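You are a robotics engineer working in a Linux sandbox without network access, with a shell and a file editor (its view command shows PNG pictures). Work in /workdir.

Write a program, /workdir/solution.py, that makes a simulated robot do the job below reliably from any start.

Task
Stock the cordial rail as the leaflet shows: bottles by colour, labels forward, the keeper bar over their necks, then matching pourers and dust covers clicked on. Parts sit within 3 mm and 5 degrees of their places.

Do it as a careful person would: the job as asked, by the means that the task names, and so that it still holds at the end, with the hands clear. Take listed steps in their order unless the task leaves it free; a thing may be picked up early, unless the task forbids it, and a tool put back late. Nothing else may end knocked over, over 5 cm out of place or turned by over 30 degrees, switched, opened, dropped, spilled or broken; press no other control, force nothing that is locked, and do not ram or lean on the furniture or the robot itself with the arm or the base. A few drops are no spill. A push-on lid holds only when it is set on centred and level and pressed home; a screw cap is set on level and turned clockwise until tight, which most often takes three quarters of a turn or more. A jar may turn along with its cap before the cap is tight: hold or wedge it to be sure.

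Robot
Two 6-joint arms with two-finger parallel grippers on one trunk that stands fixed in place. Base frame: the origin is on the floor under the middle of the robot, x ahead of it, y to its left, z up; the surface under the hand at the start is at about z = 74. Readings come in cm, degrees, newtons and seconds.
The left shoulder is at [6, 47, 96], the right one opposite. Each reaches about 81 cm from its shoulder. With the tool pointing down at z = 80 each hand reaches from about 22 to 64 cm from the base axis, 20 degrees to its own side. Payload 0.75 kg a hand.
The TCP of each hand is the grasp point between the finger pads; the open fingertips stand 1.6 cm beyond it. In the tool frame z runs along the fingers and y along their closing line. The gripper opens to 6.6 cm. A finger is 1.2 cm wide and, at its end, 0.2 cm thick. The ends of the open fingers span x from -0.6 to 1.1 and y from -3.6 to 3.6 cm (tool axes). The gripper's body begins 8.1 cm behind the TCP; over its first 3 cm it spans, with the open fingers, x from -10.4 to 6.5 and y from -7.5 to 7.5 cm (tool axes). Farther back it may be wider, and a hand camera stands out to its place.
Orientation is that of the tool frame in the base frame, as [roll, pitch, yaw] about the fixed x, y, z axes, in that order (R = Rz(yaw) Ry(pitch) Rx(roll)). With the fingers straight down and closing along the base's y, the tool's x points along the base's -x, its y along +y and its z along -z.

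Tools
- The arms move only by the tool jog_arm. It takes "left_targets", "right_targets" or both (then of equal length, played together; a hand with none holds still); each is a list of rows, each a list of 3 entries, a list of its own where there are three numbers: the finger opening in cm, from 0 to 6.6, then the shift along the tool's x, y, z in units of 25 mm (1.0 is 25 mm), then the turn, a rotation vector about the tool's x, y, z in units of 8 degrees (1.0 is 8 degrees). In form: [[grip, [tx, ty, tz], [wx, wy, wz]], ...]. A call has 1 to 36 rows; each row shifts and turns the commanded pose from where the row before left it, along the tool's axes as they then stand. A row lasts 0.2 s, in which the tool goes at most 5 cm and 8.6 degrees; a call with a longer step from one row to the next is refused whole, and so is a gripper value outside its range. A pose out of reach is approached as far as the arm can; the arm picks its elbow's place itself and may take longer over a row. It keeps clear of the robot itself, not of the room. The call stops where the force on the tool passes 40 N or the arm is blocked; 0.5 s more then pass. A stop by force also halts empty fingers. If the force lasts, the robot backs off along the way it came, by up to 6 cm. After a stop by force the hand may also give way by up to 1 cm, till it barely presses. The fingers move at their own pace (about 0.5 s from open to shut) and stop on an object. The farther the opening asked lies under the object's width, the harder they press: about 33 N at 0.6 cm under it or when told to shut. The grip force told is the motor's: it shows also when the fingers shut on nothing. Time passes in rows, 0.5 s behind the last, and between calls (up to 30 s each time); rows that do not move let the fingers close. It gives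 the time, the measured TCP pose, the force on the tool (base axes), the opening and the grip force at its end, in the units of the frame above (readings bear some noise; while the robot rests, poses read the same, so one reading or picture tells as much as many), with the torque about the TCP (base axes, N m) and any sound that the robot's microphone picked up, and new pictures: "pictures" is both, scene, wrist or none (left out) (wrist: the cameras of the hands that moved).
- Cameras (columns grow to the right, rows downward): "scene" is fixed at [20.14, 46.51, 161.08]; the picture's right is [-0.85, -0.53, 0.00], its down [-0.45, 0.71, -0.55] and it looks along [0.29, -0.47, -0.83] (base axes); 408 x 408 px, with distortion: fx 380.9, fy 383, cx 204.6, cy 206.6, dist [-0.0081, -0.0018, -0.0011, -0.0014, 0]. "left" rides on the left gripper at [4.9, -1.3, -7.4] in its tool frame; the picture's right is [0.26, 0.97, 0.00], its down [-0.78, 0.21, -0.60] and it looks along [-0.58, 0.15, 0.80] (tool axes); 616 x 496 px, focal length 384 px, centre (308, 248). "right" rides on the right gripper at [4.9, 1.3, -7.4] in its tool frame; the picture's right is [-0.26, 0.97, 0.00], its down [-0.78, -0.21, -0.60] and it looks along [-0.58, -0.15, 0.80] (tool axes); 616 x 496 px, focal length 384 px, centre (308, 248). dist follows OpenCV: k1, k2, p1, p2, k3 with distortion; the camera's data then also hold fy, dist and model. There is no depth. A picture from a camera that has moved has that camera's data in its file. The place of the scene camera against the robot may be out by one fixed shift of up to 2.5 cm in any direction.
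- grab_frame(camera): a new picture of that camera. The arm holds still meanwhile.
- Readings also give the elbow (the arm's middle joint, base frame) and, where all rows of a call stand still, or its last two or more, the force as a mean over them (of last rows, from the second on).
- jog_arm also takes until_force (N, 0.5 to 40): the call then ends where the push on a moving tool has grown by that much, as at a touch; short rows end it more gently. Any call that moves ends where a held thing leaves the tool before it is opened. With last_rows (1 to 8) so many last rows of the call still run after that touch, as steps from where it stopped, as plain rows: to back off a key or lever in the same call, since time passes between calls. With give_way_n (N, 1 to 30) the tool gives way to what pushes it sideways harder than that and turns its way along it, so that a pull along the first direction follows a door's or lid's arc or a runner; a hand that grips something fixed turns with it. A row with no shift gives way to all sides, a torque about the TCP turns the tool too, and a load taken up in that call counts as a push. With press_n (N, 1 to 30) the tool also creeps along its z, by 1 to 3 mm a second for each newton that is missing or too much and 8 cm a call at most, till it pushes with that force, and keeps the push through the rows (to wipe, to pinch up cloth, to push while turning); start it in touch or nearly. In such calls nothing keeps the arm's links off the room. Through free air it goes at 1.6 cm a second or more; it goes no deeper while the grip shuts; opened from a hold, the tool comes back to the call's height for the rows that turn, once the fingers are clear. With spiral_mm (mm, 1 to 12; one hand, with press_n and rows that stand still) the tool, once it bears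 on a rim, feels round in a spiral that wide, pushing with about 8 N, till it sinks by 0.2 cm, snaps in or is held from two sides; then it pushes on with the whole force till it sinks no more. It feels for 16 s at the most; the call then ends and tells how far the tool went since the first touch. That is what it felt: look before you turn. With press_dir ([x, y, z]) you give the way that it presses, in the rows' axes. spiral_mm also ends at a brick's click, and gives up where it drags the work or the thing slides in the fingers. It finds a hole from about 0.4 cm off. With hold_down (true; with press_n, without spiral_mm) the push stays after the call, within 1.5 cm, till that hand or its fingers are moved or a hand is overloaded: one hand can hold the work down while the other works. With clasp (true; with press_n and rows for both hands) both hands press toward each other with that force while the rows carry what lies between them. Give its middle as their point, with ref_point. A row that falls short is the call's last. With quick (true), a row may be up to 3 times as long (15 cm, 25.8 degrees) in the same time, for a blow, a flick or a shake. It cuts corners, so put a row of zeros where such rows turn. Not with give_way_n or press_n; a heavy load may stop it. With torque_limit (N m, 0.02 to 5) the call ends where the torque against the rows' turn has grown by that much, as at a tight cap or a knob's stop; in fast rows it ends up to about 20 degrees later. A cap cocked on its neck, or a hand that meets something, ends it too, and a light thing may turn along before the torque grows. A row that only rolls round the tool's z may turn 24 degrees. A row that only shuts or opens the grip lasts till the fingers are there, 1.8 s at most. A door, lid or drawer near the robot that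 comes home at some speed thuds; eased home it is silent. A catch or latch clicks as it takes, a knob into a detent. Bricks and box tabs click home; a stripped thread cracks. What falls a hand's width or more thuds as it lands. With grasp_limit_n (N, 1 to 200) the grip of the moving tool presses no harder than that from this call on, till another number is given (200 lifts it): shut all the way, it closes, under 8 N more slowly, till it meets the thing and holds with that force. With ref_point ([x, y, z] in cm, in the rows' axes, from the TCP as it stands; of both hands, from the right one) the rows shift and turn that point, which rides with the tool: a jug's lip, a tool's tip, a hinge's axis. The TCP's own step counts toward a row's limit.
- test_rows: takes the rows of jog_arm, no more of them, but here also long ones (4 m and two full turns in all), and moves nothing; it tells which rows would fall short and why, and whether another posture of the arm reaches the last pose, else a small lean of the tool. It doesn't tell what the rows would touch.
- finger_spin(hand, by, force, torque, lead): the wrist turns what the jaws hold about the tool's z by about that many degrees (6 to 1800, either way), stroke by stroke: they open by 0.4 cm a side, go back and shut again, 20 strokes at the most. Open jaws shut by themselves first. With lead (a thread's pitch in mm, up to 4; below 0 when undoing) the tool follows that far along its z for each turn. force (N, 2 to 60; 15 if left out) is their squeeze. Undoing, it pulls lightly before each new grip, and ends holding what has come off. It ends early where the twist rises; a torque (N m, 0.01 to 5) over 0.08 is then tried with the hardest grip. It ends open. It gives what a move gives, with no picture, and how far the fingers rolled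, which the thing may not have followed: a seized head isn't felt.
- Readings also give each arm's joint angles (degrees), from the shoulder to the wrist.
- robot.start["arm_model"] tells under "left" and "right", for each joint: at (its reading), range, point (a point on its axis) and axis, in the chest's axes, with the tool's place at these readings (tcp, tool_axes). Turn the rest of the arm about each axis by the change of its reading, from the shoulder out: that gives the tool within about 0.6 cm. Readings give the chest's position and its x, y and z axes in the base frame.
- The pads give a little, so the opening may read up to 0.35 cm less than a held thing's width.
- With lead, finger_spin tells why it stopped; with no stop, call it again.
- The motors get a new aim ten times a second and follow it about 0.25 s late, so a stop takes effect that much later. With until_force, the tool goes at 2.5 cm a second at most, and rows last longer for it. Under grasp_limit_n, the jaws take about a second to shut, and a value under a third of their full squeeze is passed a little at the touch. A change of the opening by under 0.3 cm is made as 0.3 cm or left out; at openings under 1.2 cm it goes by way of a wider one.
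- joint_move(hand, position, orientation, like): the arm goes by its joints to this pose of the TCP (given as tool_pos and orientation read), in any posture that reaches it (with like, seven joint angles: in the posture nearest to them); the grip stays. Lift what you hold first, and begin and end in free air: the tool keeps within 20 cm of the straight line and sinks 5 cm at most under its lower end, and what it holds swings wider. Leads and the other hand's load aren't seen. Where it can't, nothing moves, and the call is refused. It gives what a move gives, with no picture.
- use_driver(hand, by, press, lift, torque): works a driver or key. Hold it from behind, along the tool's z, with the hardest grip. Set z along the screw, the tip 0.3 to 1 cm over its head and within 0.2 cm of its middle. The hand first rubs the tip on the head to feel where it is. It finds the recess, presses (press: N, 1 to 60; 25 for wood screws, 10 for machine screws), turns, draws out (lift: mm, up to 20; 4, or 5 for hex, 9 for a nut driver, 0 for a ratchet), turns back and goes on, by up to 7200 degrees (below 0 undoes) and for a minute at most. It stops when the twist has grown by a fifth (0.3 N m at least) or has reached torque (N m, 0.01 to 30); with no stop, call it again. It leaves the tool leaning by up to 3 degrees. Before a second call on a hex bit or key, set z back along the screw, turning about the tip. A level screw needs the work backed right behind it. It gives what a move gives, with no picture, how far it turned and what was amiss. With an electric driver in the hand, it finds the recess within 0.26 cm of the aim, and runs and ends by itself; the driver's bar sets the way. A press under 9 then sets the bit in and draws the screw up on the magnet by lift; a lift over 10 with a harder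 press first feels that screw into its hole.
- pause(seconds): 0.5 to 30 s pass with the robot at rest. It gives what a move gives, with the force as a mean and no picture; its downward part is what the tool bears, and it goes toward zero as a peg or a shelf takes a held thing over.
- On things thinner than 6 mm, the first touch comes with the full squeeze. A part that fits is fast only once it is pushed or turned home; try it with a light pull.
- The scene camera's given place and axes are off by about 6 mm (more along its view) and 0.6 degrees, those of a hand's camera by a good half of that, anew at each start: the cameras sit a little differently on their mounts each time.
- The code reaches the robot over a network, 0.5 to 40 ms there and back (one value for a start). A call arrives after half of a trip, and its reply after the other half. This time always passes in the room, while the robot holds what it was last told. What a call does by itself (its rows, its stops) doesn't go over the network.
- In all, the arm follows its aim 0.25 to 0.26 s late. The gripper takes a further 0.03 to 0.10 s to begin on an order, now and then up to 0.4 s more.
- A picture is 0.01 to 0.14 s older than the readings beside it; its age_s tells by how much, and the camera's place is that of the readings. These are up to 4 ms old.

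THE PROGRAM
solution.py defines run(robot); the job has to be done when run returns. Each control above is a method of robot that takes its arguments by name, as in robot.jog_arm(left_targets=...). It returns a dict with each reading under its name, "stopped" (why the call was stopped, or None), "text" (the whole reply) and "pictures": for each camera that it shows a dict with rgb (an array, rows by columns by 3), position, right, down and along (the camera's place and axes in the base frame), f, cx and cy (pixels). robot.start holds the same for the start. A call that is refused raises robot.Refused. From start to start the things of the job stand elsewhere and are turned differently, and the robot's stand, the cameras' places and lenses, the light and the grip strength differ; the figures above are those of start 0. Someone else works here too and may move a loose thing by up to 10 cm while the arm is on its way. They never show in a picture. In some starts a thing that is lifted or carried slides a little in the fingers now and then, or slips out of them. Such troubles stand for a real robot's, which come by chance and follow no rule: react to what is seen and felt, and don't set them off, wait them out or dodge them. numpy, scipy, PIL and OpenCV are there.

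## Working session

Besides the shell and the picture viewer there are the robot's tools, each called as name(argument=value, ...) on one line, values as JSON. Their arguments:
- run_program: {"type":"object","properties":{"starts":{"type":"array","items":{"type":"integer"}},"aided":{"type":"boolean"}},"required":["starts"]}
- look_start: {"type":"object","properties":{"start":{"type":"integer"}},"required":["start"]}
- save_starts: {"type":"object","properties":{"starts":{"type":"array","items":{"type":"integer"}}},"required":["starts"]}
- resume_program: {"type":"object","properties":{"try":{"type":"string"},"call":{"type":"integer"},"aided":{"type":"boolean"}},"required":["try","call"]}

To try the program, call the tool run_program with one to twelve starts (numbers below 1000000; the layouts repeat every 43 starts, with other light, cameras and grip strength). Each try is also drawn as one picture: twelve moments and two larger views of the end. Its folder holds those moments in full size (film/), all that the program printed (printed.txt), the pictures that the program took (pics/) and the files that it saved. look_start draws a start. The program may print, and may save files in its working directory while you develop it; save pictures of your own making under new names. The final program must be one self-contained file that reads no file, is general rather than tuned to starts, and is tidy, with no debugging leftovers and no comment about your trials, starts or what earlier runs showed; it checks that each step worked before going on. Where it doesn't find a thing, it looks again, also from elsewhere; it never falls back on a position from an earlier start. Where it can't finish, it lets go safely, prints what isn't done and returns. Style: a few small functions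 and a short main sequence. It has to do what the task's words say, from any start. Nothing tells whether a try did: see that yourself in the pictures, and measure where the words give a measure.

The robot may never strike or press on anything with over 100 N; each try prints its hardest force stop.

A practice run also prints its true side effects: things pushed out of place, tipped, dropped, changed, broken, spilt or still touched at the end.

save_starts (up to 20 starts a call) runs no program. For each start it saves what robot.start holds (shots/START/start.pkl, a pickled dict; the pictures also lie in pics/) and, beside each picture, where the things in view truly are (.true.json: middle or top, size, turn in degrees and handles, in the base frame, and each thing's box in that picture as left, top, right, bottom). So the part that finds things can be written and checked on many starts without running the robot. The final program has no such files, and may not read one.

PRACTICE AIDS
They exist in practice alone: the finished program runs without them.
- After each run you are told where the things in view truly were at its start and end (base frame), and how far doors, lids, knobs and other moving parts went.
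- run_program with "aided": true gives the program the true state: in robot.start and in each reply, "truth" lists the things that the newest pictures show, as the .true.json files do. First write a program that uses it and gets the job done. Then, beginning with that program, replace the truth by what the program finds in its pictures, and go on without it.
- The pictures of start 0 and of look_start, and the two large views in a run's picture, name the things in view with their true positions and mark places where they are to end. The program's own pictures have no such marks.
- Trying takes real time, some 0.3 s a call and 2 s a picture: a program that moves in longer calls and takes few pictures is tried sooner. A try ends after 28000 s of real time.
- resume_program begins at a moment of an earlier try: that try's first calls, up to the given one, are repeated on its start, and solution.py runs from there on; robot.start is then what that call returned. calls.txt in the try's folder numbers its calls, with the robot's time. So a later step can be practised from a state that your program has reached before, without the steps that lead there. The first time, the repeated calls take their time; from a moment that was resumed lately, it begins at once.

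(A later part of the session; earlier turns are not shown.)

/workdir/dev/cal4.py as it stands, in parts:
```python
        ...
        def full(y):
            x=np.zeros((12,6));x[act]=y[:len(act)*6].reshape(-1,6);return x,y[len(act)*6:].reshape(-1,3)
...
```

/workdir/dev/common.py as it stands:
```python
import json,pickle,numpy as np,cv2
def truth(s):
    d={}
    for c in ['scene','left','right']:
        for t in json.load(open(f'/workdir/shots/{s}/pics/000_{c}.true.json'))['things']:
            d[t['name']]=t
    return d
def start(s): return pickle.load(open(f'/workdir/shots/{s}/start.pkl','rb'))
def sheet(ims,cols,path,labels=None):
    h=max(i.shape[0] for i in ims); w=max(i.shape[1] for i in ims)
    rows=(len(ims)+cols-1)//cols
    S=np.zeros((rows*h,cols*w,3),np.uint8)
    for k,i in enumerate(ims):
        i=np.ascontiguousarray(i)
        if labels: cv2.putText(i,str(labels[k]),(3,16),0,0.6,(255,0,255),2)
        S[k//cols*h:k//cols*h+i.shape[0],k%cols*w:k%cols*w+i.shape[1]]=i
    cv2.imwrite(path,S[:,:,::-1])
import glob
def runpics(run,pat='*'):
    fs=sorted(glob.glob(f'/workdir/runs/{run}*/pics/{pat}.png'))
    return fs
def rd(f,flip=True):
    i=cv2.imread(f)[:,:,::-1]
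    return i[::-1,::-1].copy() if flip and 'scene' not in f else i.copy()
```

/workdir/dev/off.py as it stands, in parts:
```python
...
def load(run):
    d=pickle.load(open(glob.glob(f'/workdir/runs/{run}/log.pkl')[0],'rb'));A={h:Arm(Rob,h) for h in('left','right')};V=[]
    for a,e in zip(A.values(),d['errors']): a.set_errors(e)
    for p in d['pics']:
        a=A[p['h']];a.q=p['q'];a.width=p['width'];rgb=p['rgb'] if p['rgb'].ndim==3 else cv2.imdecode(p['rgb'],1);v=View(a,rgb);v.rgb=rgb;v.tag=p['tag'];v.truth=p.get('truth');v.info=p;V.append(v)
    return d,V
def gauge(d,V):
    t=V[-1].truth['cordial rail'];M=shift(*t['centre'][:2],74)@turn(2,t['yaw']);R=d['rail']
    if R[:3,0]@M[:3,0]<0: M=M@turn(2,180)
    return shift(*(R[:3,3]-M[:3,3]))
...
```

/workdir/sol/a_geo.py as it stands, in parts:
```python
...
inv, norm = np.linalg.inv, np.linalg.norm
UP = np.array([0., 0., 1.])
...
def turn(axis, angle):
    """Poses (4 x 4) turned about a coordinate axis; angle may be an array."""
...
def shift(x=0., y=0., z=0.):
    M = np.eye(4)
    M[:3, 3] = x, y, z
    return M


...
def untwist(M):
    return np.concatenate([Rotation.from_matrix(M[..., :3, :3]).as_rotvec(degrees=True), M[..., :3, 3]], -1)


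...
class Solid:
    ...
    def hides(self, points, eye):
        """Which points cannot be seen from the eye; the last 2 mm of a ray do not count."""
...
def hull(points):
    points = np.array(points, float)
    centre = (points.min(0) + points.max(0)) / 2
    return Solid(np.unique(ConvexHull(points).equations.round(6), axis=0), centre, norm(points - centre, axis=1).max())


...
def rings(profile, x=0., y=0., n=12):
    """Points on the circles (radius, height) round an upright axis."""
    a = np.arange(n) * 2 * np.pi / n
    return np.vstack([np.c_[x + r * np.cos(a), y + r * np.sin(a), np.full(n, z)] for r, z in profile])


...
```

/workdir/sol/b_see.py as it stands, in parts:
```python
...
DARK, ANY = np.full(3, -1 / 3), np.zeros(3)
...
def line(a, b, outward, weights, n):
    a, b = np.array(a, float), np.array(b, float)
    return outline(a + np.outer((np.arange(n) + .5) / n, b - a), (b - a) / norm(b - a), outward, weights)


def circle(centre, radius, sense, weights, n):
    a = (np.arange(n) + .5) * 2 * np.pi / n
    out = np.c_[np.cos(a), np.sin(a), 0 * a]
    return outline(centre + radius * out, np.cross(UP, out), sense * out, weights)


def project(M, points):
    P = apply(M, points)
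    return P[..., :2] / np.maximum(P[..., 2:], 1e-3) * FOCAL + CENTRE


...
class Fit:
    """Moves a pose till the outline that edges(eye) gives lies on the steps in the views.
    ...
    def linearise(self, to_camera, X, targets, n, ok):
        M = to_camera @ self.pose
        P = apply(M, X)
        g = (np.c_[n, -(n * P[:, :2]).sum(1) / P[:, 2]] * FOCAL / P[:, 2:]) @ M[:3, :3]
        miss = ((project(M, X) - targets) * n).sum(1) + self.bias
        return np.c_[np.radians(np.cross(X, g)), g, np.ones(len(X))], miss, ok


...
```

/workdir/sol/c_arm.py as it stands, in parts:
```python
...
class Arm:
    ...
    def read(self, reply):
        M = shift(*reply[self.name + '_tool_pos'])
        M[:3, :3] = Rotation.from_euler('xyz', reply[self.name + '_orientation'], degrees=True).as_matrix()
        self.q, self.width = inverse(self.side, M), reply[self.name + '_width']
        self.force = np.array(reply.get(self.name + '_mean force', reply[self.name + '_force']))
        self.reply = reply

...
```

View /workdir/tmp/a.png

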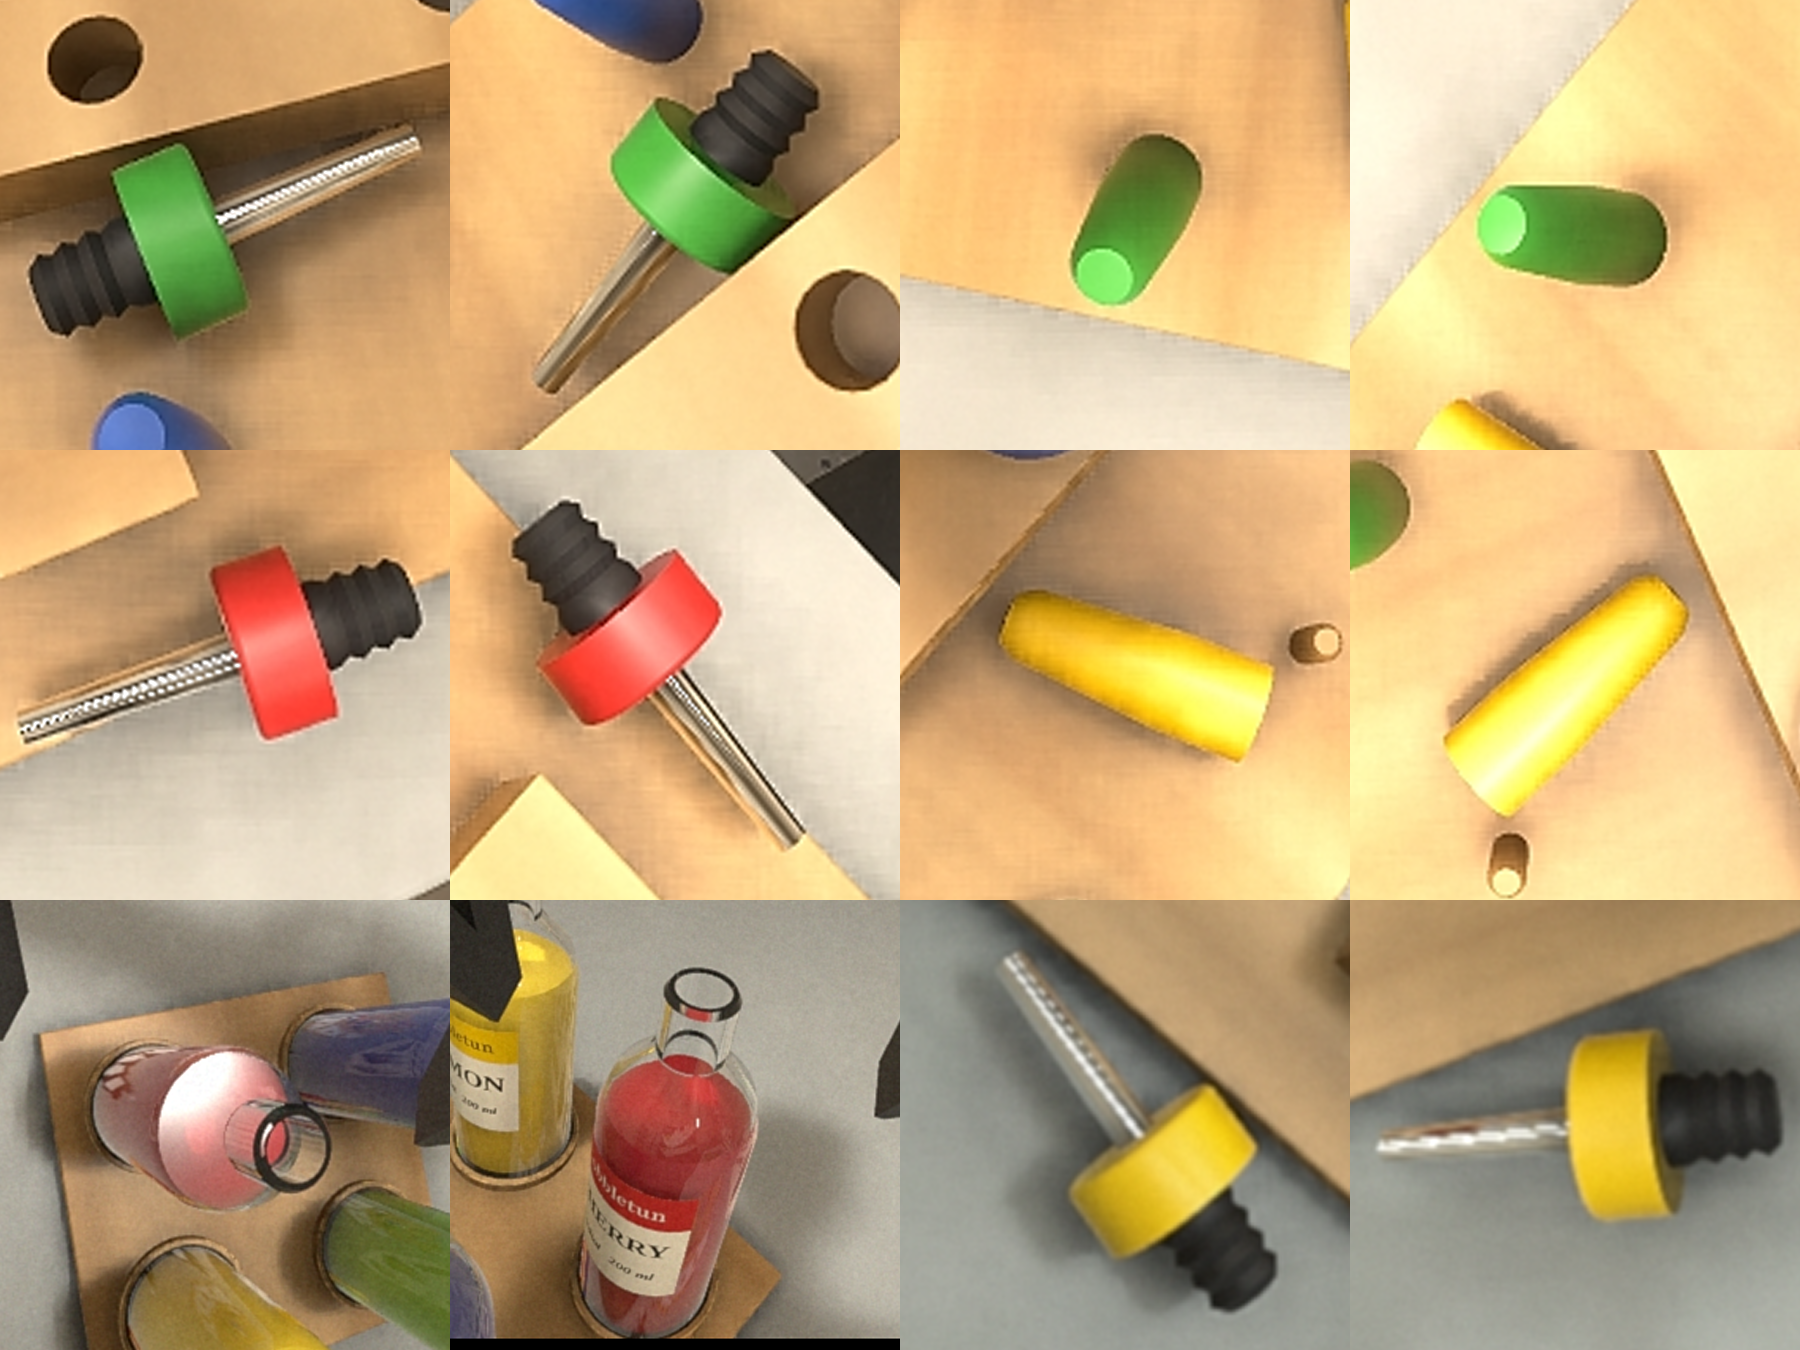

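```bash
cd /workdir; python3 - <<'E'
s=open('sol/b_see.py').read()
s=s.replace('''def project(M, points):''','''def turned(profile, eye, weights, n=40, pitch=.15):
    """The silhouette of a convex turned body; its profile runs from the bottom rim to the top rim."""
    P = np.array([(0, profile[0][1]), *profile, (0, profile[-1][1])], float)
    normals = np.diff(P, axis=0)[:, ::-1] * [1, -1]
    normals /= norm(normals, axis=1)[:, None]
    across, bearing, rows = np.hypot(*eye[:2]), np.arctan2(eye[1], eye[0]), []
    for (r, z), below, above in zip(P[1:-1], normals, normals[1:]):
        rim = circle([0, 0, z], r, 1, weights, n)
        faces = [np.c_[f[0] * rim[:, 6:8], np.full(n, f[1])] for f in (below, above)]
        shown = [(f * (eye - rim[:, :3])).sum(1) > 0 for f in faces]
        rim[:, 6:9] = faces[0] + faces[1]
        rows.append(rim[shown[0] != shown[1]])
    for (r0, z0), (r1, z1), f in zip(P[1:-2], P[2:-1], normals[1:]):
        c = (r0 - f[1] / f[0] * (eye[2] - z0)) / (across + 1e-9)
        for a in bearing + np.array([-1, 1]) * np.arccos(c) if abs(c) < 1 else []:
            out = np.array([np.cos(a), np.sin(a), 0])
            rows.append(line(r0 * out + z0 * UP, r1 * out + z1 * UP, out, weights, int(abs(z1 - z0) / pitch) + 1))
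    return np.vstack(rows)


def project(M, points):''')
open('sol/b_see.py','w').write(s)
E
cd dev; cat > prof.py <<'E'
exec(open('off.py').read())
HUES=dict(red=[.7,-.7,0],green=[-.5,.7,-.2],yellow=[0,.6,-.6],blue=[-.6,0,.6])
FRUIT=dict(green='apple',red='cherry',yellow='lemon',blue='blueberry')
def cover(g,col): return lambda eye: turned([(g[0],0),(g[1],g[2]),(g[3],g[4])],eye,HUES[col])
def pourer(g,col):
    def f(eye):
        c=[(g[0],g[1]),(g[2],g[3]),(g[4],g[5])];S=hull(rings(c,n=16))
        A=turned([(g[6],0),(g[7],.3),(g[8],g[1])],eye,DARK,16);B=turned([(g[9],g[5]),(g[10],g[11])],eye,ANY,8)
        E=np.vstack([A[A[:,2]<g[1]-.01],B[B[:,2]>g[5]+.01]]);return np.vstack([turned(c,eye,HUES[col]),E[~S.hides(E[:,:3],eye)]])
    return f
def bottle(g,col):
    def f(eye):
        return np.vstack([turned([(g[0],g[1]),(g[0],g[2])],eye,HUES[col],60,.3),turned([(g[3],g[4]),(g[5],g[6])],eye,DARK),circle([0,0,g[8]],g[7],-1,DARK,30)])
    return f
def tpose(t,G,h):
    return shift(*(np.array(t['centre'])+G[:3,3]))@turn(2,t['yaw'])@turn(TAX,TSG*t['tilt'])@shift(z=-h/2)
D=[load(r) for r in('017_start1','017_start7')]
if __name__=='__main__':
  for kind,model,g,h in(('dust cover',cover,[.8,.62,3.6,.42,4.2],4.2),('pourer',pourer,[1.4,1.7,1.34,2.8,1.2,2.9,.5,.68,.7,.38,.27,6.3],6.3),('cordial bottle',bottle,[2.2,.5,9.6,1.1,13.7,1.,14,.8,14],14)):
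    items=[];g=np.array(g)
    for d,V in D:
        G=gauge(d,V)
        for col in HUES:
            name=(FRUIT[col] if 'bott' in kind else col)+' '+kind;vs=[v for v in V if v.tag==name];t=vs[0].truth[name];best=None
            for yaw in range(0,360,10) if t['tilt'] else [0]:
                M=shift(*(np.array(t['centre'])+G[:3,3]))@turn(2,t['yaw']+yaw)@turn(1,t['tilt'])@shift(z=-h/2)
                if yaw%90: continue
                f=Fit(vs,model(g,col),M,[3,3,1,.2,.2,.2] if t['tilt'] else [.1,.1,1,.2,.2,.02],11)
                if best is None or f.share>best[0].share: best=f,yaw,M
            f,yaw,M=best;items.append([vs,col,f.pose,t['tilt']]);print(name,t['tilt'],yaw,round(f.share,2),f.count,untwist(inv(M)@f.pose),round(f.bias,2))
    def cost(g,up=False):
        c=0
        for it in items:
            vs,col,M,tilt=it;f=Fit(vs,model(g,col),M,[3,3,1,.2,.2,.2] if tilt else [.1,.1,1,.2,.2,.003],3)
            J,miss,ok=(np.concatenate(a) for a in zip(*[f.linearise(*x) for x in f.found]));c+=np.mean(np.where(ok,1-np.exp(-miss**2/.8),1))+f.bias**2*.1
        return c/len(items)
    c=cost(g)
    for st in(.1,.05,.02):
        for j in list(range(len(g)))*2:
            for sg in(1,-1):
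                while 1:
                    n=g.copy();n[j]+=sg*st;k=cost(n)
                    if k<c-1e-3: g,c=n,k
                    else: break
        print(kind,round(c,3),g)
E
time python3 prof.py
```

```text
red dust cover 93 90 0.79 157 [ 7.74  0.83  0.   -0.02  0.2  -0.17] -0.07
green dust cover 0 0 0.9 180 [-0.02 -0.01  0.   -0.04  0.12  0.01] -0.07
yellow dust cover 93 90 0.89 177 [ 7.49  2.83 -0.    0.33  0.09 -0.09] 0.03
blue dust cover 0 0 0.99 188 [ 0.03  0.01 -0.   -0.02  0.13  0.  ] -0.05
red dust cover 0 0 0.49 94 [ 0.03  0.03 -0.   -0.01  0.05 -0.  ] -0.14
green dust cover 93 90 0.79 157 [ 7.69  0.37 -0.   -0.02  0.3   0.03] -0.06
yellow dust cover 93 90 0.89 177 [ 8.16  0.08  0.    0.15  0.32 -0.01] -0.1
blue dust cover 93 90 0.73 146 [ 6.13 -1.27  0.    0.47  0.13 -0.24] -0.09
dust cover 0.249 [0.8  0.62 3.5  0.42 4.1 ]
dust cover 0.248 [0.8  0.62 3.45 0.42 4.1 ]
dust cover 0.243 [0.78 0.62 3.45 0.44 4.08]
red pourer 93 270 0.25 70 [-2.09 -0.3  -0.    0.03 -0.03  0.03] 0.05
green pourer 93 270 0.25 70 [-4.13 -0.14  0.    0.01 -0.27  0.09] 0.04
yellow pourer 93 90 0.36 101 [ 6.12 -0.68 -0.    0.11  0.37  0.1 ] 0.02
blue pourer 0 0 0.7 148 [-0.03 -0.02  0.    0.04  0.2   0.01] 0.01
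red pourer 93 270 0.26 69 [-1.35  0.04  0.    0.09 -0.2  -0.04] 0.01
green pourer 0 0 0.8 180 [ 0.01 -0.04 -0.    0.   -0.    0.05] -0.16
yellow pourer 93 270 0.28 79 [-2.67  1.38 -0.    0.08 -0.26  0.04] -0.0
blue pourer 0 0 0.82 174 [ 0.06 -0.    0.   -0.05 -0.08  0.03] -0.25
pourer 0.58 [1.3  1.6  1.34 2.8  1.2  3.   0.5  0.48 0.8  0.38 0.17 6.4 ]
pourer 0.578 [1.3  1.6  1.34 2.8  1.25 3.   0.5  0.48 0.8  0.38 0.17 6.4 ]
pourer 0.574 [1.32 1.6  1.36 2.8  1.25 3.   0.5  0.48 0.8  0.38 0.17 6.4 ]
cherry cordial bottle 0 0 0.38 149 [-0.    0.02 -0.    0.07  0.   -0.01] -0.1
apple cordial bottle 0 0 0.32 128 [-0.   -0.02 -0.    0.04  0.04 -0.  ] 0.01
lemon cordial bottle 0 0 0.31 124 [-0.05 -0.07  0.    0.08 -0.   -0.04] -0.03
blueberry cordial bottle 0 0 0.31 121 [ 0.02 -0.02 -0.    0.06 -0.03  0.  ] -0.06
cherry cordial bottle 0 0 0.3 118 [ 0.   -0.05 -0.   -0.01  0.11  0.  ] 0.01
apple cordial bottle 0 0 0.3 120 [-0.04  0.07 -0.   -0.14  0.05  0.  ] 0.28
lemon cordial bottle 0 0 0.36 142 [ 0.04  0.01  0.   -0.03  0.16  0.  ] -0.11
blueberry cordial bottle 0 0 0.3 99 [-0.01  0.01 -0.   -0.07  0.04 -0.  ] -0.04
cordial bottle 0.585 [ 2.4  0.5  9.   0.9 13.7  1.  13.9  0.8 14. ]
cordial bottle 0.534 [ 2.4   0.5   9.    0.9  13.7   1.   13.9   0.75 14.1 ]
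cordial bottle 0.53 [ 2.38  0.5   8.98  0.9  13.7   1.   13.9   0.75 14.1 ]/workdir/sol/b_see.py:38: RuntimeWarning: divide by zero encountered in scalar divide
  c = (r0 - f[1] / f[0] * (eye[2] - z0)) / (across + 1e-9)

real	0m50.525s
user	0m47.458s
sys	0m0.553s
```

```bash
cd /workdir; ls; ls sol dev runs | head -100; wc -l sol/*.py dev/*.py
```

```text
__pycache__
dev
pics
runs
shots
sol
solution.py
start0
tmp
dev:
an1.py
cal1.py
cal2.py
cal3.py
cal4.py
cal5.py
cal6.py
cal7.py
common.py
ex_base.py
fing.py
fr.py
fr2.py
fr3.py
kin.py
mk.sh
mock.py
off.py
prof.py
t_cal.py
t_servo.py
t_servo2.py
t_servo3.py
trk.py
wrap.py

runs:
002_start1
005_start3
006_start3
007_start24
008_start3
008_start46
009_start1
009_start24
009_start34
010_start10
010_start7
011_start7
012_start10
012_start7
013_start7
014_start7
015_start7
016_start1
016_start7
017_start1
017_start7

sol:
a_geo.py
b_see.py
c_arm.py
  188 sol/a_geo.py
  202 sol/b_see.py
  223 sol/c_arm.py
    7 dev/an1.py
   39 dev/cal1.py
   26 dev/cal2.py
   24 dev/cal3.py
   27 dev/cal4.py
   12 dev/cal5.py
   16 dev/cal6.py
   12 dev/cal7.py
   24 dev/common.py
   31 dev/ex_base.py
   48 dev/fing.py
   12 dev/fr.py
   17 dev/fr2.py
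   18 dev/fr3.py
   71 dev/kin.py
   31 dev/mock.py
   22 dev/off.py
   45 dev/prof.py
   42 dev/t_cal.py
   46 dev/t_servo.py
   23 dev/t_servo2.py
   22 dev/t_servo3.py
   67 dev/trk.py
    9 dev/wrap.py
 1304 total
```

```bash
cd /workdir; cat sol/a_geo.py
```

```text
"""Stock the cordial rail: bottles, keeper bar, pourers, dust covers. Units: cm, degrees, newtons."""
import cv2
import numpy as np
from scipy.ndimage import map_coordinates
from scipy.spatial import ConvexHull
from scipy.spatial.transform import Rotation

inv, norm = np.linalg.inv, np.linalg.norm
UP = np.array([0., 0., 1.])
TABLE = 74.
rng = np.random.default_rng(0)


class Failed(Exception):
    """A step did not work; the message says which."""


# ---------------------------------------------------------------- geometry

def turn(axis, angle):
    """Poses (4 x 4) turned about a coordinate axis; angle may be an array."""
    a = np.radians(angle)
    M = np.tile(np.eye(4), np.shape(a) + (1, 1))
    i, j = (axis + 1) % 3, (axis + 2) % 3
    M[..., i, i] = M[..., j, j] = np.cos(a)
    M[..., j, i] = np.sin(a)
    M[..., i, j] = -np.sin(a)
    return M


def shift(x=0., y=0., z=0.):
    M = np.eye(4)
    M[:3, 3] = x, y, z
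    return M


def twist(v):
    """The pose of a rotation vector followed by a shift."""
    M = shift(*v[3:6])
    M[:3, :3] = cv2.Rodrigues(np.radians(np.array(v[:3], float)))[0]
    return M


def untwist(M):
    return np.concatenate([Rotation.from_matrix(M[..., :3, :3]).as_rotvec(degrees=True), M[..., :3, 3]], -1)


def apply(M, points):
    return points @ np.swapaxes(M[..., :3, :3], -1, -2) + M[..., None, :3, 3]


def tool_pose(point, heading=0., tilt=0., roll=0.):
    """The tool at a point, its fingers leaning from straight down toward a heading."""
    return shift(*point) @ turn(2, heading) @ turn(1, 180 - tilt) @ turn(2, roll)


def blend(A, B, t):
    """The pose part way along the straight line from A to B."""
    return A @ twist(untwist(inv(A) @ B) * t)


def jacobian(f, x, h=1e-3):
    r = f(x)
    return r, np.array([(f(x + h * e) - r) / h for e in np.eye(len(x))]).T


def wrap(angle):
    return (angle + 180) % 360 - 180


# -------------------------------------------------------------- kinematics

UPPER, FORE, HAND = (5.955, 0, 30.), 30., 19.98
LOW, HIGH = np.array([-170, -95, 24, -168, 14, -168]), np.array([170, 66, 160, 168, 120, 168])


def shoulder(side):
    """side is -1 for the left arm and 1 for the right."""
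    return np.array([6., -47. * side, 96.])


def links(side, q):
    """The poses of elbow, wrist and tool at these joint angles."""
    q = np.moveaxis(q, -1, 0)
    elbow = shift(*shoulder(side)) @ turn(2, side * q[0]) @ turn(1, q[1]) @ shift(*UPPER)
    wrist = elbow @ turn(1, q[2]) @ shift(z=FORE)
    return elbow, wrist, wrist @ turn(2, side * q[3]) @ turn(1, q[4]) @ turn(2, side * q[5]) @ shift(z=HAND)


def forward(side, q):
    return links(side, q)[2]


def inverse(side, M):
    """Joint angles for tool poses, with the elbow up; NaN where a pose is out of reach."""
    x, y, z = np.moveaxis(M[..., :3, 3] - HAND * M[..., :3, 2] - shoulder(side), -1, 0)
    a, crank, d = norm(UPPER), np.arctan2(UPPER[0], UPPER[2]), np.sqrt(x * x + y * y + z * z)
    with np.errstate(invalid='ignore'):
        q3 = np.degrees(np.arccos((d * d - a * a - FORE ** 2) / (2 * a * FORE)) + crank)
        q2 = np.degrees(np.arctan2(np.hypot(x, y), z) - np.arccos((d * d + a * a - FORE ** 2) / (2 * a * d)) - crank)
    q1 = np.degrees(np.arctan2(y, x))
    W = turn(1, -q2 - q3) @ turn(2, -q1) @ M
    q4, q5, q6 = np.degrees([np.arctan2(W[..., 1, 2], W[..., 0, 2]), np.arccos(np.clip(W[..., 2, 2], -1, 1)),
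                             np.arctan2(W[..., 2, 1], -W[..., 2, 0])])
    return np.stack([side * q1, q2, q3, side * q4, q5, side * q6], -1)


# ------------------------------------------------------------------ solids

class Solid:
    """A convex body, as its bounding planes and a ball around it."""

    def __init__(self, planes, centre, radius):
        self.planes, self.centre, self.radius = planes, centre, radius

    def at(self, M):
        return Solid(self.planes @ inv(M), M[:3, :3] @ self.centre + M[:3, 3], self.radius)

    def distance(self, points):
        return (points @ self.planes[:, :3].T + self.planes[:, 3]).max(-1)

    def hides(self, points, eye):
        """Which points cannot be seen from the eye; the last 2 mm of a ray do not count."""
        a = points @ self.planes[:, :3].T + self.planes[:, 3]
        b = self.planes[:, :3] @ eye + self.planes[:, 3]
        t = a / (a - b + 1e-12)
        enter, leave = np.where(a > b, t, -np.inf).max(-1), np.where(a <= b, t, np.inf).min(-1)
        return (np.maximum(enter, .2 / norm(points - eye, axis=-1)) < np.minimum(leave, 1))


def hull(points):
    points = np.array(points, float)
    centre = (points.min(0) + points.max(0)) / 2
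    return Solid(np.unique(ConvexHull(points).equations.round(6), axis=0), centre, norm(points - centre, axis=1).max())


def grid(xs, ys, zs):
    return np.array([[x, y, z] for x in xs for y in ys for z in zs], float)


def box(xs, ys, zs):
    return hull(grid(xs, ys, zs))


def rings(profile, x=0., y=0., n=12):
    """Points on the circles (radius, height) round an upright axis."""
    a = np.arange(n) * 2 * np.pi / n
    return np.vstack([np.c_[x + r * np.cos(a), y + r * np.sin(a), np.full(n, z)] for r, z in profile])


def post(radius, low, high, x=0., y=0.):
    return hull(rings([(radius, low), (radius, high)], x, y))


def clearance(points, solids, far=4.):
    """The least distance, up to far, from each set of points (last two axes) to the table and the solids."""
    d = np.minimum(points[..., 2] - TABLE, far)
    for solid in solids:
        near = ((points - solid.centre) ** 2).sum(-1) < (solid.radius + far) ** 2
        d[near] = np.minimum(d[near], solid.distance(points[near]))
    return d.min(-1)


def finger(opening, side, zs):
    """Points on the outline of one finger at some depths along the tool."""
    points = []
    for z in zs:
        t = min(1., (1.66 - z) / 7.2)
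        points.append(grid(np.linspace(-.15 - 2.65 * t, .82 + 2 * t, 3), side * (opening / 2 + np.array([0, .24 + 2.1 * t])), [z]))
    return np.vstack(points)


BODY = [grid([-2.4, 0, 2.4], np.linspace(-7.5, 7.5, 9), [-8.1, -10.8]),
        grid([3.8, 6.5], [-2.3, 0, 2.3], [-7.3, -10]),
        grid([-10.9, -8.5, -6], [-2.4, 0, 2.4], [-10.5, -14.2]),
        rings([(3.2, -13), (3.2, -16), (4, -19), (4, -22)], n=6)]


def hand_points(opening):
    return np.vstack([finger(opening, s, [1.66, 1, .2, -.8, -2, -3.5, -5.5]) for s in (-1, 1)] + BODY)


def hand_solids(opening):
    return [hull(finger(opening, s, [1.66, -5.5, -8.1])) for s in (-1, 1)] + BODY_SOLIDS


BODY_SOLIDS = [hull(points) for points in BODY]
```

```bash
cd /workdir; cat sol/b_see.py
```

```text
# ------------------------------------------------------------- edge fitting
# An outline is an array with a row for each point: place, tangent, outward direction, and the
# weights on red, green and blue that are greater inside the edge than outside (all 0: any step).

FOCAL, CENTRE, SIZE = 384., np.array([308., 248.]), np.array([616, 496])
DARK, ANY = np.full(3, -1 / 3), np.zeros(3)


def outline(places, tangents, outward, weights):
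    return np.hstack(np.broadcast_arrays(places, tangents, outward, weights))


def line(a, b, outward, weights, n):
    a, b = np.array(a, float), np.array(b, float)
    return outline(a + np.outer((np.arange(n) + .5) / n, b - a), (b - a) / norm(b - a), outward, weights)


def circle(centre, radius, sense, weights, n):
    a = (np.arange(n) + .5) * 2 * np.pi / n
    out = np.c_[np.cos(a), np.sin(a), 0 * a]
    return outline(centre + radius * out, np.cross(UP, out), sense * out, weights)


def turned(profile, eye, weights, n=40, pitch=.15):
    """The silhouette of a convex turned body; its profile runs from the bottom rim to the top rim."""
    P = np.array([(0, profile[0][1]), *profile, (0, profile[-1][1])], float)
    normals = np.diff(P, axis=0)[:, ::-1] * [1, -1]
    normals /= norm(normals, axis=1)[:, None]
    across, bearing, rows = np.hypot(*eye[:2]), np.arctan2(eye[1], eye[0]), []
    for (r, z), below, above in zip(P[1:-1], normals, normals[1:]):
        rim = circle([0, 0, z], r, 1, weights, n)
        faces = [np.c_[f[0] * rim[:, 6:8], np.full(n, f[1])] for f in (below, above)]
        shown = [(f * (eye - rim[:, :3])).sum(1) > 0 for f in faces]
        rim[:, 6:9] = faces[0] + faces[1]
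        rows.append(rim[shown[0] != shown[1]])
    for (r0, z0), (r1, z1), f in zip(P[1:-2], P[2:-1], normals[1:]):
        c = (r0 - f[1] / f[0] * (eye[2] - z0)) / (across + 1e-9)
        for a in bearing + np.array([-1, 1]) * np.arccos(c) if abs(c) < 1 else []:
            out = np.array([np.cos(a), np.sin(a), 0])
            rows.append(line(r0 * out + z0 * UP, r1 * out + z1 * UP, out, weights, int(abs(z1 - z0) / pitch) + 1))
    return np.vstack(rows)


def project(M, points):
    P = apply(M, points)
    return P[..., :2] / np.maximum(P[..., 2:], 1e-3) * FOCAL + CENTRE


def sample(image, u):
    """The image at the points u, with NaN outside of it."""
    return np.stack([map_coordinates(image[..., c], [u[..., 1], u[..., 0]], order=1, cval=np.nan)
                     for c in range(image.shape[2])], -1)


def find_steps(image, u, normals, weights, reach):
    """How far along each normal the best fitting step in the image lies, and whether there is one."""
    s = np.arange(-reach - 1, reach + 1.01, .5)
    values = sample(image, u[:, None] + normals[:, None] * s[:, None])
    steps, s, i = values[:, :-2] - values[:, 2:], s[1:-1], np.arange(len(u))
    g = np.where(weights.any(1)[:, None], (steps * weights[:, None]).sum(2), norm(steps, axis=2) / 1.7)
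    g = np.nan_to_num(g, nan=-1)
    k = np.clip(np.argmax(np.minimum(g, 20 + g / 4) * (1 - .5 * abs(s) / (reach + 1)), 1), 2, len(s) - 3)
    around = np.arange(-2, 3)
    w = np.clip(g[i[:, None], k[:, None] + around] - .3 * g[i, k][:, None], 0, None)
    d = s[k] + .5 * (w @ around) / (w.sum(1) + 1e-9)
    return d, (g[i, k] > 4) & (abs(d) < reach)


class View:
    """A picture of a hand's camera, with the arm's state and the solids that may block the sight."""

    def __init__(self, arm, rgb):
        self.arm, self.q, self.width = arm, arm.q, arm.width
        self.image = cv2.GaussianBlur(rgb.astype(np.float32), (0, 0), .6)
        self.fingers = hand_solids(arm.width - .1)[:2]
        self.blockers = []

    @property
    def tool(self):
        return self.arm.pose_at(self.q)

    @property
    def camera(self):
        return self.tool @ self.arm.mount

    def sees(self, points):
        tool, camera = self.tool, self.camera
        seen = (abs(project(inv(camera), points) - CENTRE) < SIZE / 2 - 4).all(1)
        for solid in [f.at(tool) for f in self.fingers] + self.blockers:
            seen &= ~solid.hides(points, camera[:3, 3])
        return seen


class Fit:
    """Moves a pose till the outline that edges(eye) gives lies on the steps in the views.

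    spread tells how far the pose may be off, as a turn and a shift along its own axes.
    """

    def __init__(self, views, edges, pose, spread, reach=16):
        self.pose, self.bias = pose, 0.
        prior = np.diag(np.r_[spread, .3] ** -2.)
        for r in [r for r in (40, 30, 22, 16, 11, 7, 5, 3, 2, 2) if r <= reach]:
            found = [self.match(view, edges, r) for view in views]
            for _ in range(3):
                J, miss, ok = (np.concatenate(a) for a in zip(*[self.linearise(*f) for f in found]))
                w = ok / (1 + (4 * miss / r) ** 2) ** 2 / (r / 3) ** 2
                H = J.T @ (J * w[:, None])
                step = np.linalg.solve(H + prior, J.T @ (w * miss) + prior @ np.r_[untwist(inv(pose) @ self.pose), self.bias])
                self.pose, self.bias = self.pose @ twist(-step), self.bias - step[6]
        self.count = int((ok & (abs(miss) < 1.2)).sum())
        self.share = self.count / max(len(ok), 1)
        self.information = H[:6, :6] - np.outer(H[6, :6], H[6, :6]) / (H[6, 6] + prior[6, 6])
        self.found = found

    def match(self, view, edges, reach):
        to_camera = inv(view.camera)
        M = to_camera @ self.pose
        E = edges(inv(M)[:3, 3])
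        E = E[view.sees(apply(self.pose, E[:, :3]))]
        u = project(M, E[:, :3])
        along, out = (project(M, E[:, :3] + .01 * E[:, k:k + 3]) - u for k in (3, 6))
        n = along[:, ::-1] * [1, -1]
        n *= (np.sign((n * out).sum(1)) / (norm(n, axis=1) + 1e-12))[:, None]
        d, ok = find_steps(view.image, u, n, E[:, 9:], reach)
        return to_camera, E[:, :3], u + n * d[:, None], n, ok

    def linearise(self, to_camera, X, targets, n, ok):
        M = to_camera @ self.pose
        P = apply(M, X)
        g = (np.c_[n, -(n * P[:, :2]).sum(1) / P[:, 2]] * FOCAL / P[:, 2:]) @ M[:3, :3]
        miss = ((project(M, X) - targets) * n).sum(1) + self.bias
        return np.c_[np.radians(np.cross(X, g)), g, np.ones(len(X))], miss, ok


def finger_edges(width):
    """The outline of the fingers as the hand's own camera sees them."""
    rows = []
    for s in (-1, 1):
        inner, outer = [-.147, s * (width / 2 - .006), 1.662], [.823, s * (width / 2 + .235), 1.662]
        rows += [line(inner, [-1.819, s * (width / 2 + .453), -3], [-.6, -s, 0], DARK, 30),
                 line(outer, [1.364, s * (width / 2 + 1.364), -1], [1, s * .1, .5], DARK, 20),
                 line([.823, s * width / 2, 1.662], inner, [0, -s, 0], DARK, 8)]
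    return lambda eye: np.vstack(rows)


SOCKETS = dict(green=-9.3, red=-3.1, yellow=3.1, blue=9.3)
RAIL_TOP, RAIL_FLOOR, POSTS = 3., .9, 13.7


def rail_edges(eye):
    rows = []
    for x in SOCKETS.values():
        for z, other in ((RAIL_TOP, RAIL_FLOOR), (RAIL_FLOOR, RAIL_TOP)):
            rim = circle([x, 0, z], 2.5, 1, -DARK, 40)
            behind = rim[:, :3] + (eye - rim[:, :3]) * (other - z) / (eye[2] - z)
            rows.append(rim[norm(behind[:, :2] - [x, 0], axis=1) < 2.25])
    for s in (-1, 1):
        if s * eye[1] < 2.4:
            rows.append(line([-14.8, s * 3.4, RAIL_TOP], [14.8, s * 3.4, RAIL_TOP], [0, s, 0], DARK, 60))
        if s * eye[0] < 13.8:
            rows.append(line([s * 14.8, -3.4, RAIL_TOP], [s * 14.8, 3.4, RAIL_TOP], [s, 0, 0], DARK, 16))
    return np.vstack(rows)


def ground_view(view, z, low, size, cell):
    """The picture laid onto a level plane: rows along y, columns along x, NaN where it is not seen."""
    points = grid(low[0] + cell * np.arange(size[0]), low[1] + cell * np.arange(size[1]), [z])
    values = sample(view.image, project(inv(view.camera), points))
    values[~view.sees(points)] = np.nan
    return values.reshape(*size, 3).transpose(1, 0, 2)


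def best_places(evidence, template, yaws, low, cell):
    """For each yaw the best match of template(x, y) with the evidence, as (score, x, y, yaw), best first."""
    r = np.arange(-18, 18.01, cell)
    x, y = np.meshgrid(r, r)
    places = []
    for yaw in yaws:
        c, s = np.cos(np.radians(yaw)), np.sin(np.radians(yaw))
        kernel = template(c * x + s * y, c * y - s * x).astype(np.float32)
        score = cv2.filter2D(evidence.astype(np.float32), -1, kernel / abs(kernel).sum(), borderType=cv2.BORDER_CONSTANT)
        j, i = np.unravel_index(score.argmax(), score.shape)
        places.append((score[j, i], low[0] + cell * i, low[1] + cell * j, yaw))
    return sorted(places, reverse=True)


def rail_template(x, y):
    block = (abs(x) < 14.8) & (abs(y) < 3.4)
    sockets = np.hypot(abs(abs(x) - 6.2) - 3.1, y) < 2.5
    return 2. * (block & ~sockets) - (~block & (abs(x) < 17) & (abs(y) < 6))


def spot_rail(view):
    """Rough poses of the rail, most likely first, from the dark shape of its top."""
    low, cell = (20, -35), .5
    grey = ground_view(view, TABLE + RAIL_TOP, low, (120, 170), cell).max(2)
    dark = np.nan_to_num(np.clip((.6 - grey / np.nanpercentile(grey, 70)) * 5, -1, 1))
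    return [(score, shift(x, y, TABLE) @ turn(2, yaw))
            for score, x, y, yaw in best_places(dark, rail_template, range(0, 180, 3), low, cell)[:1]]
```

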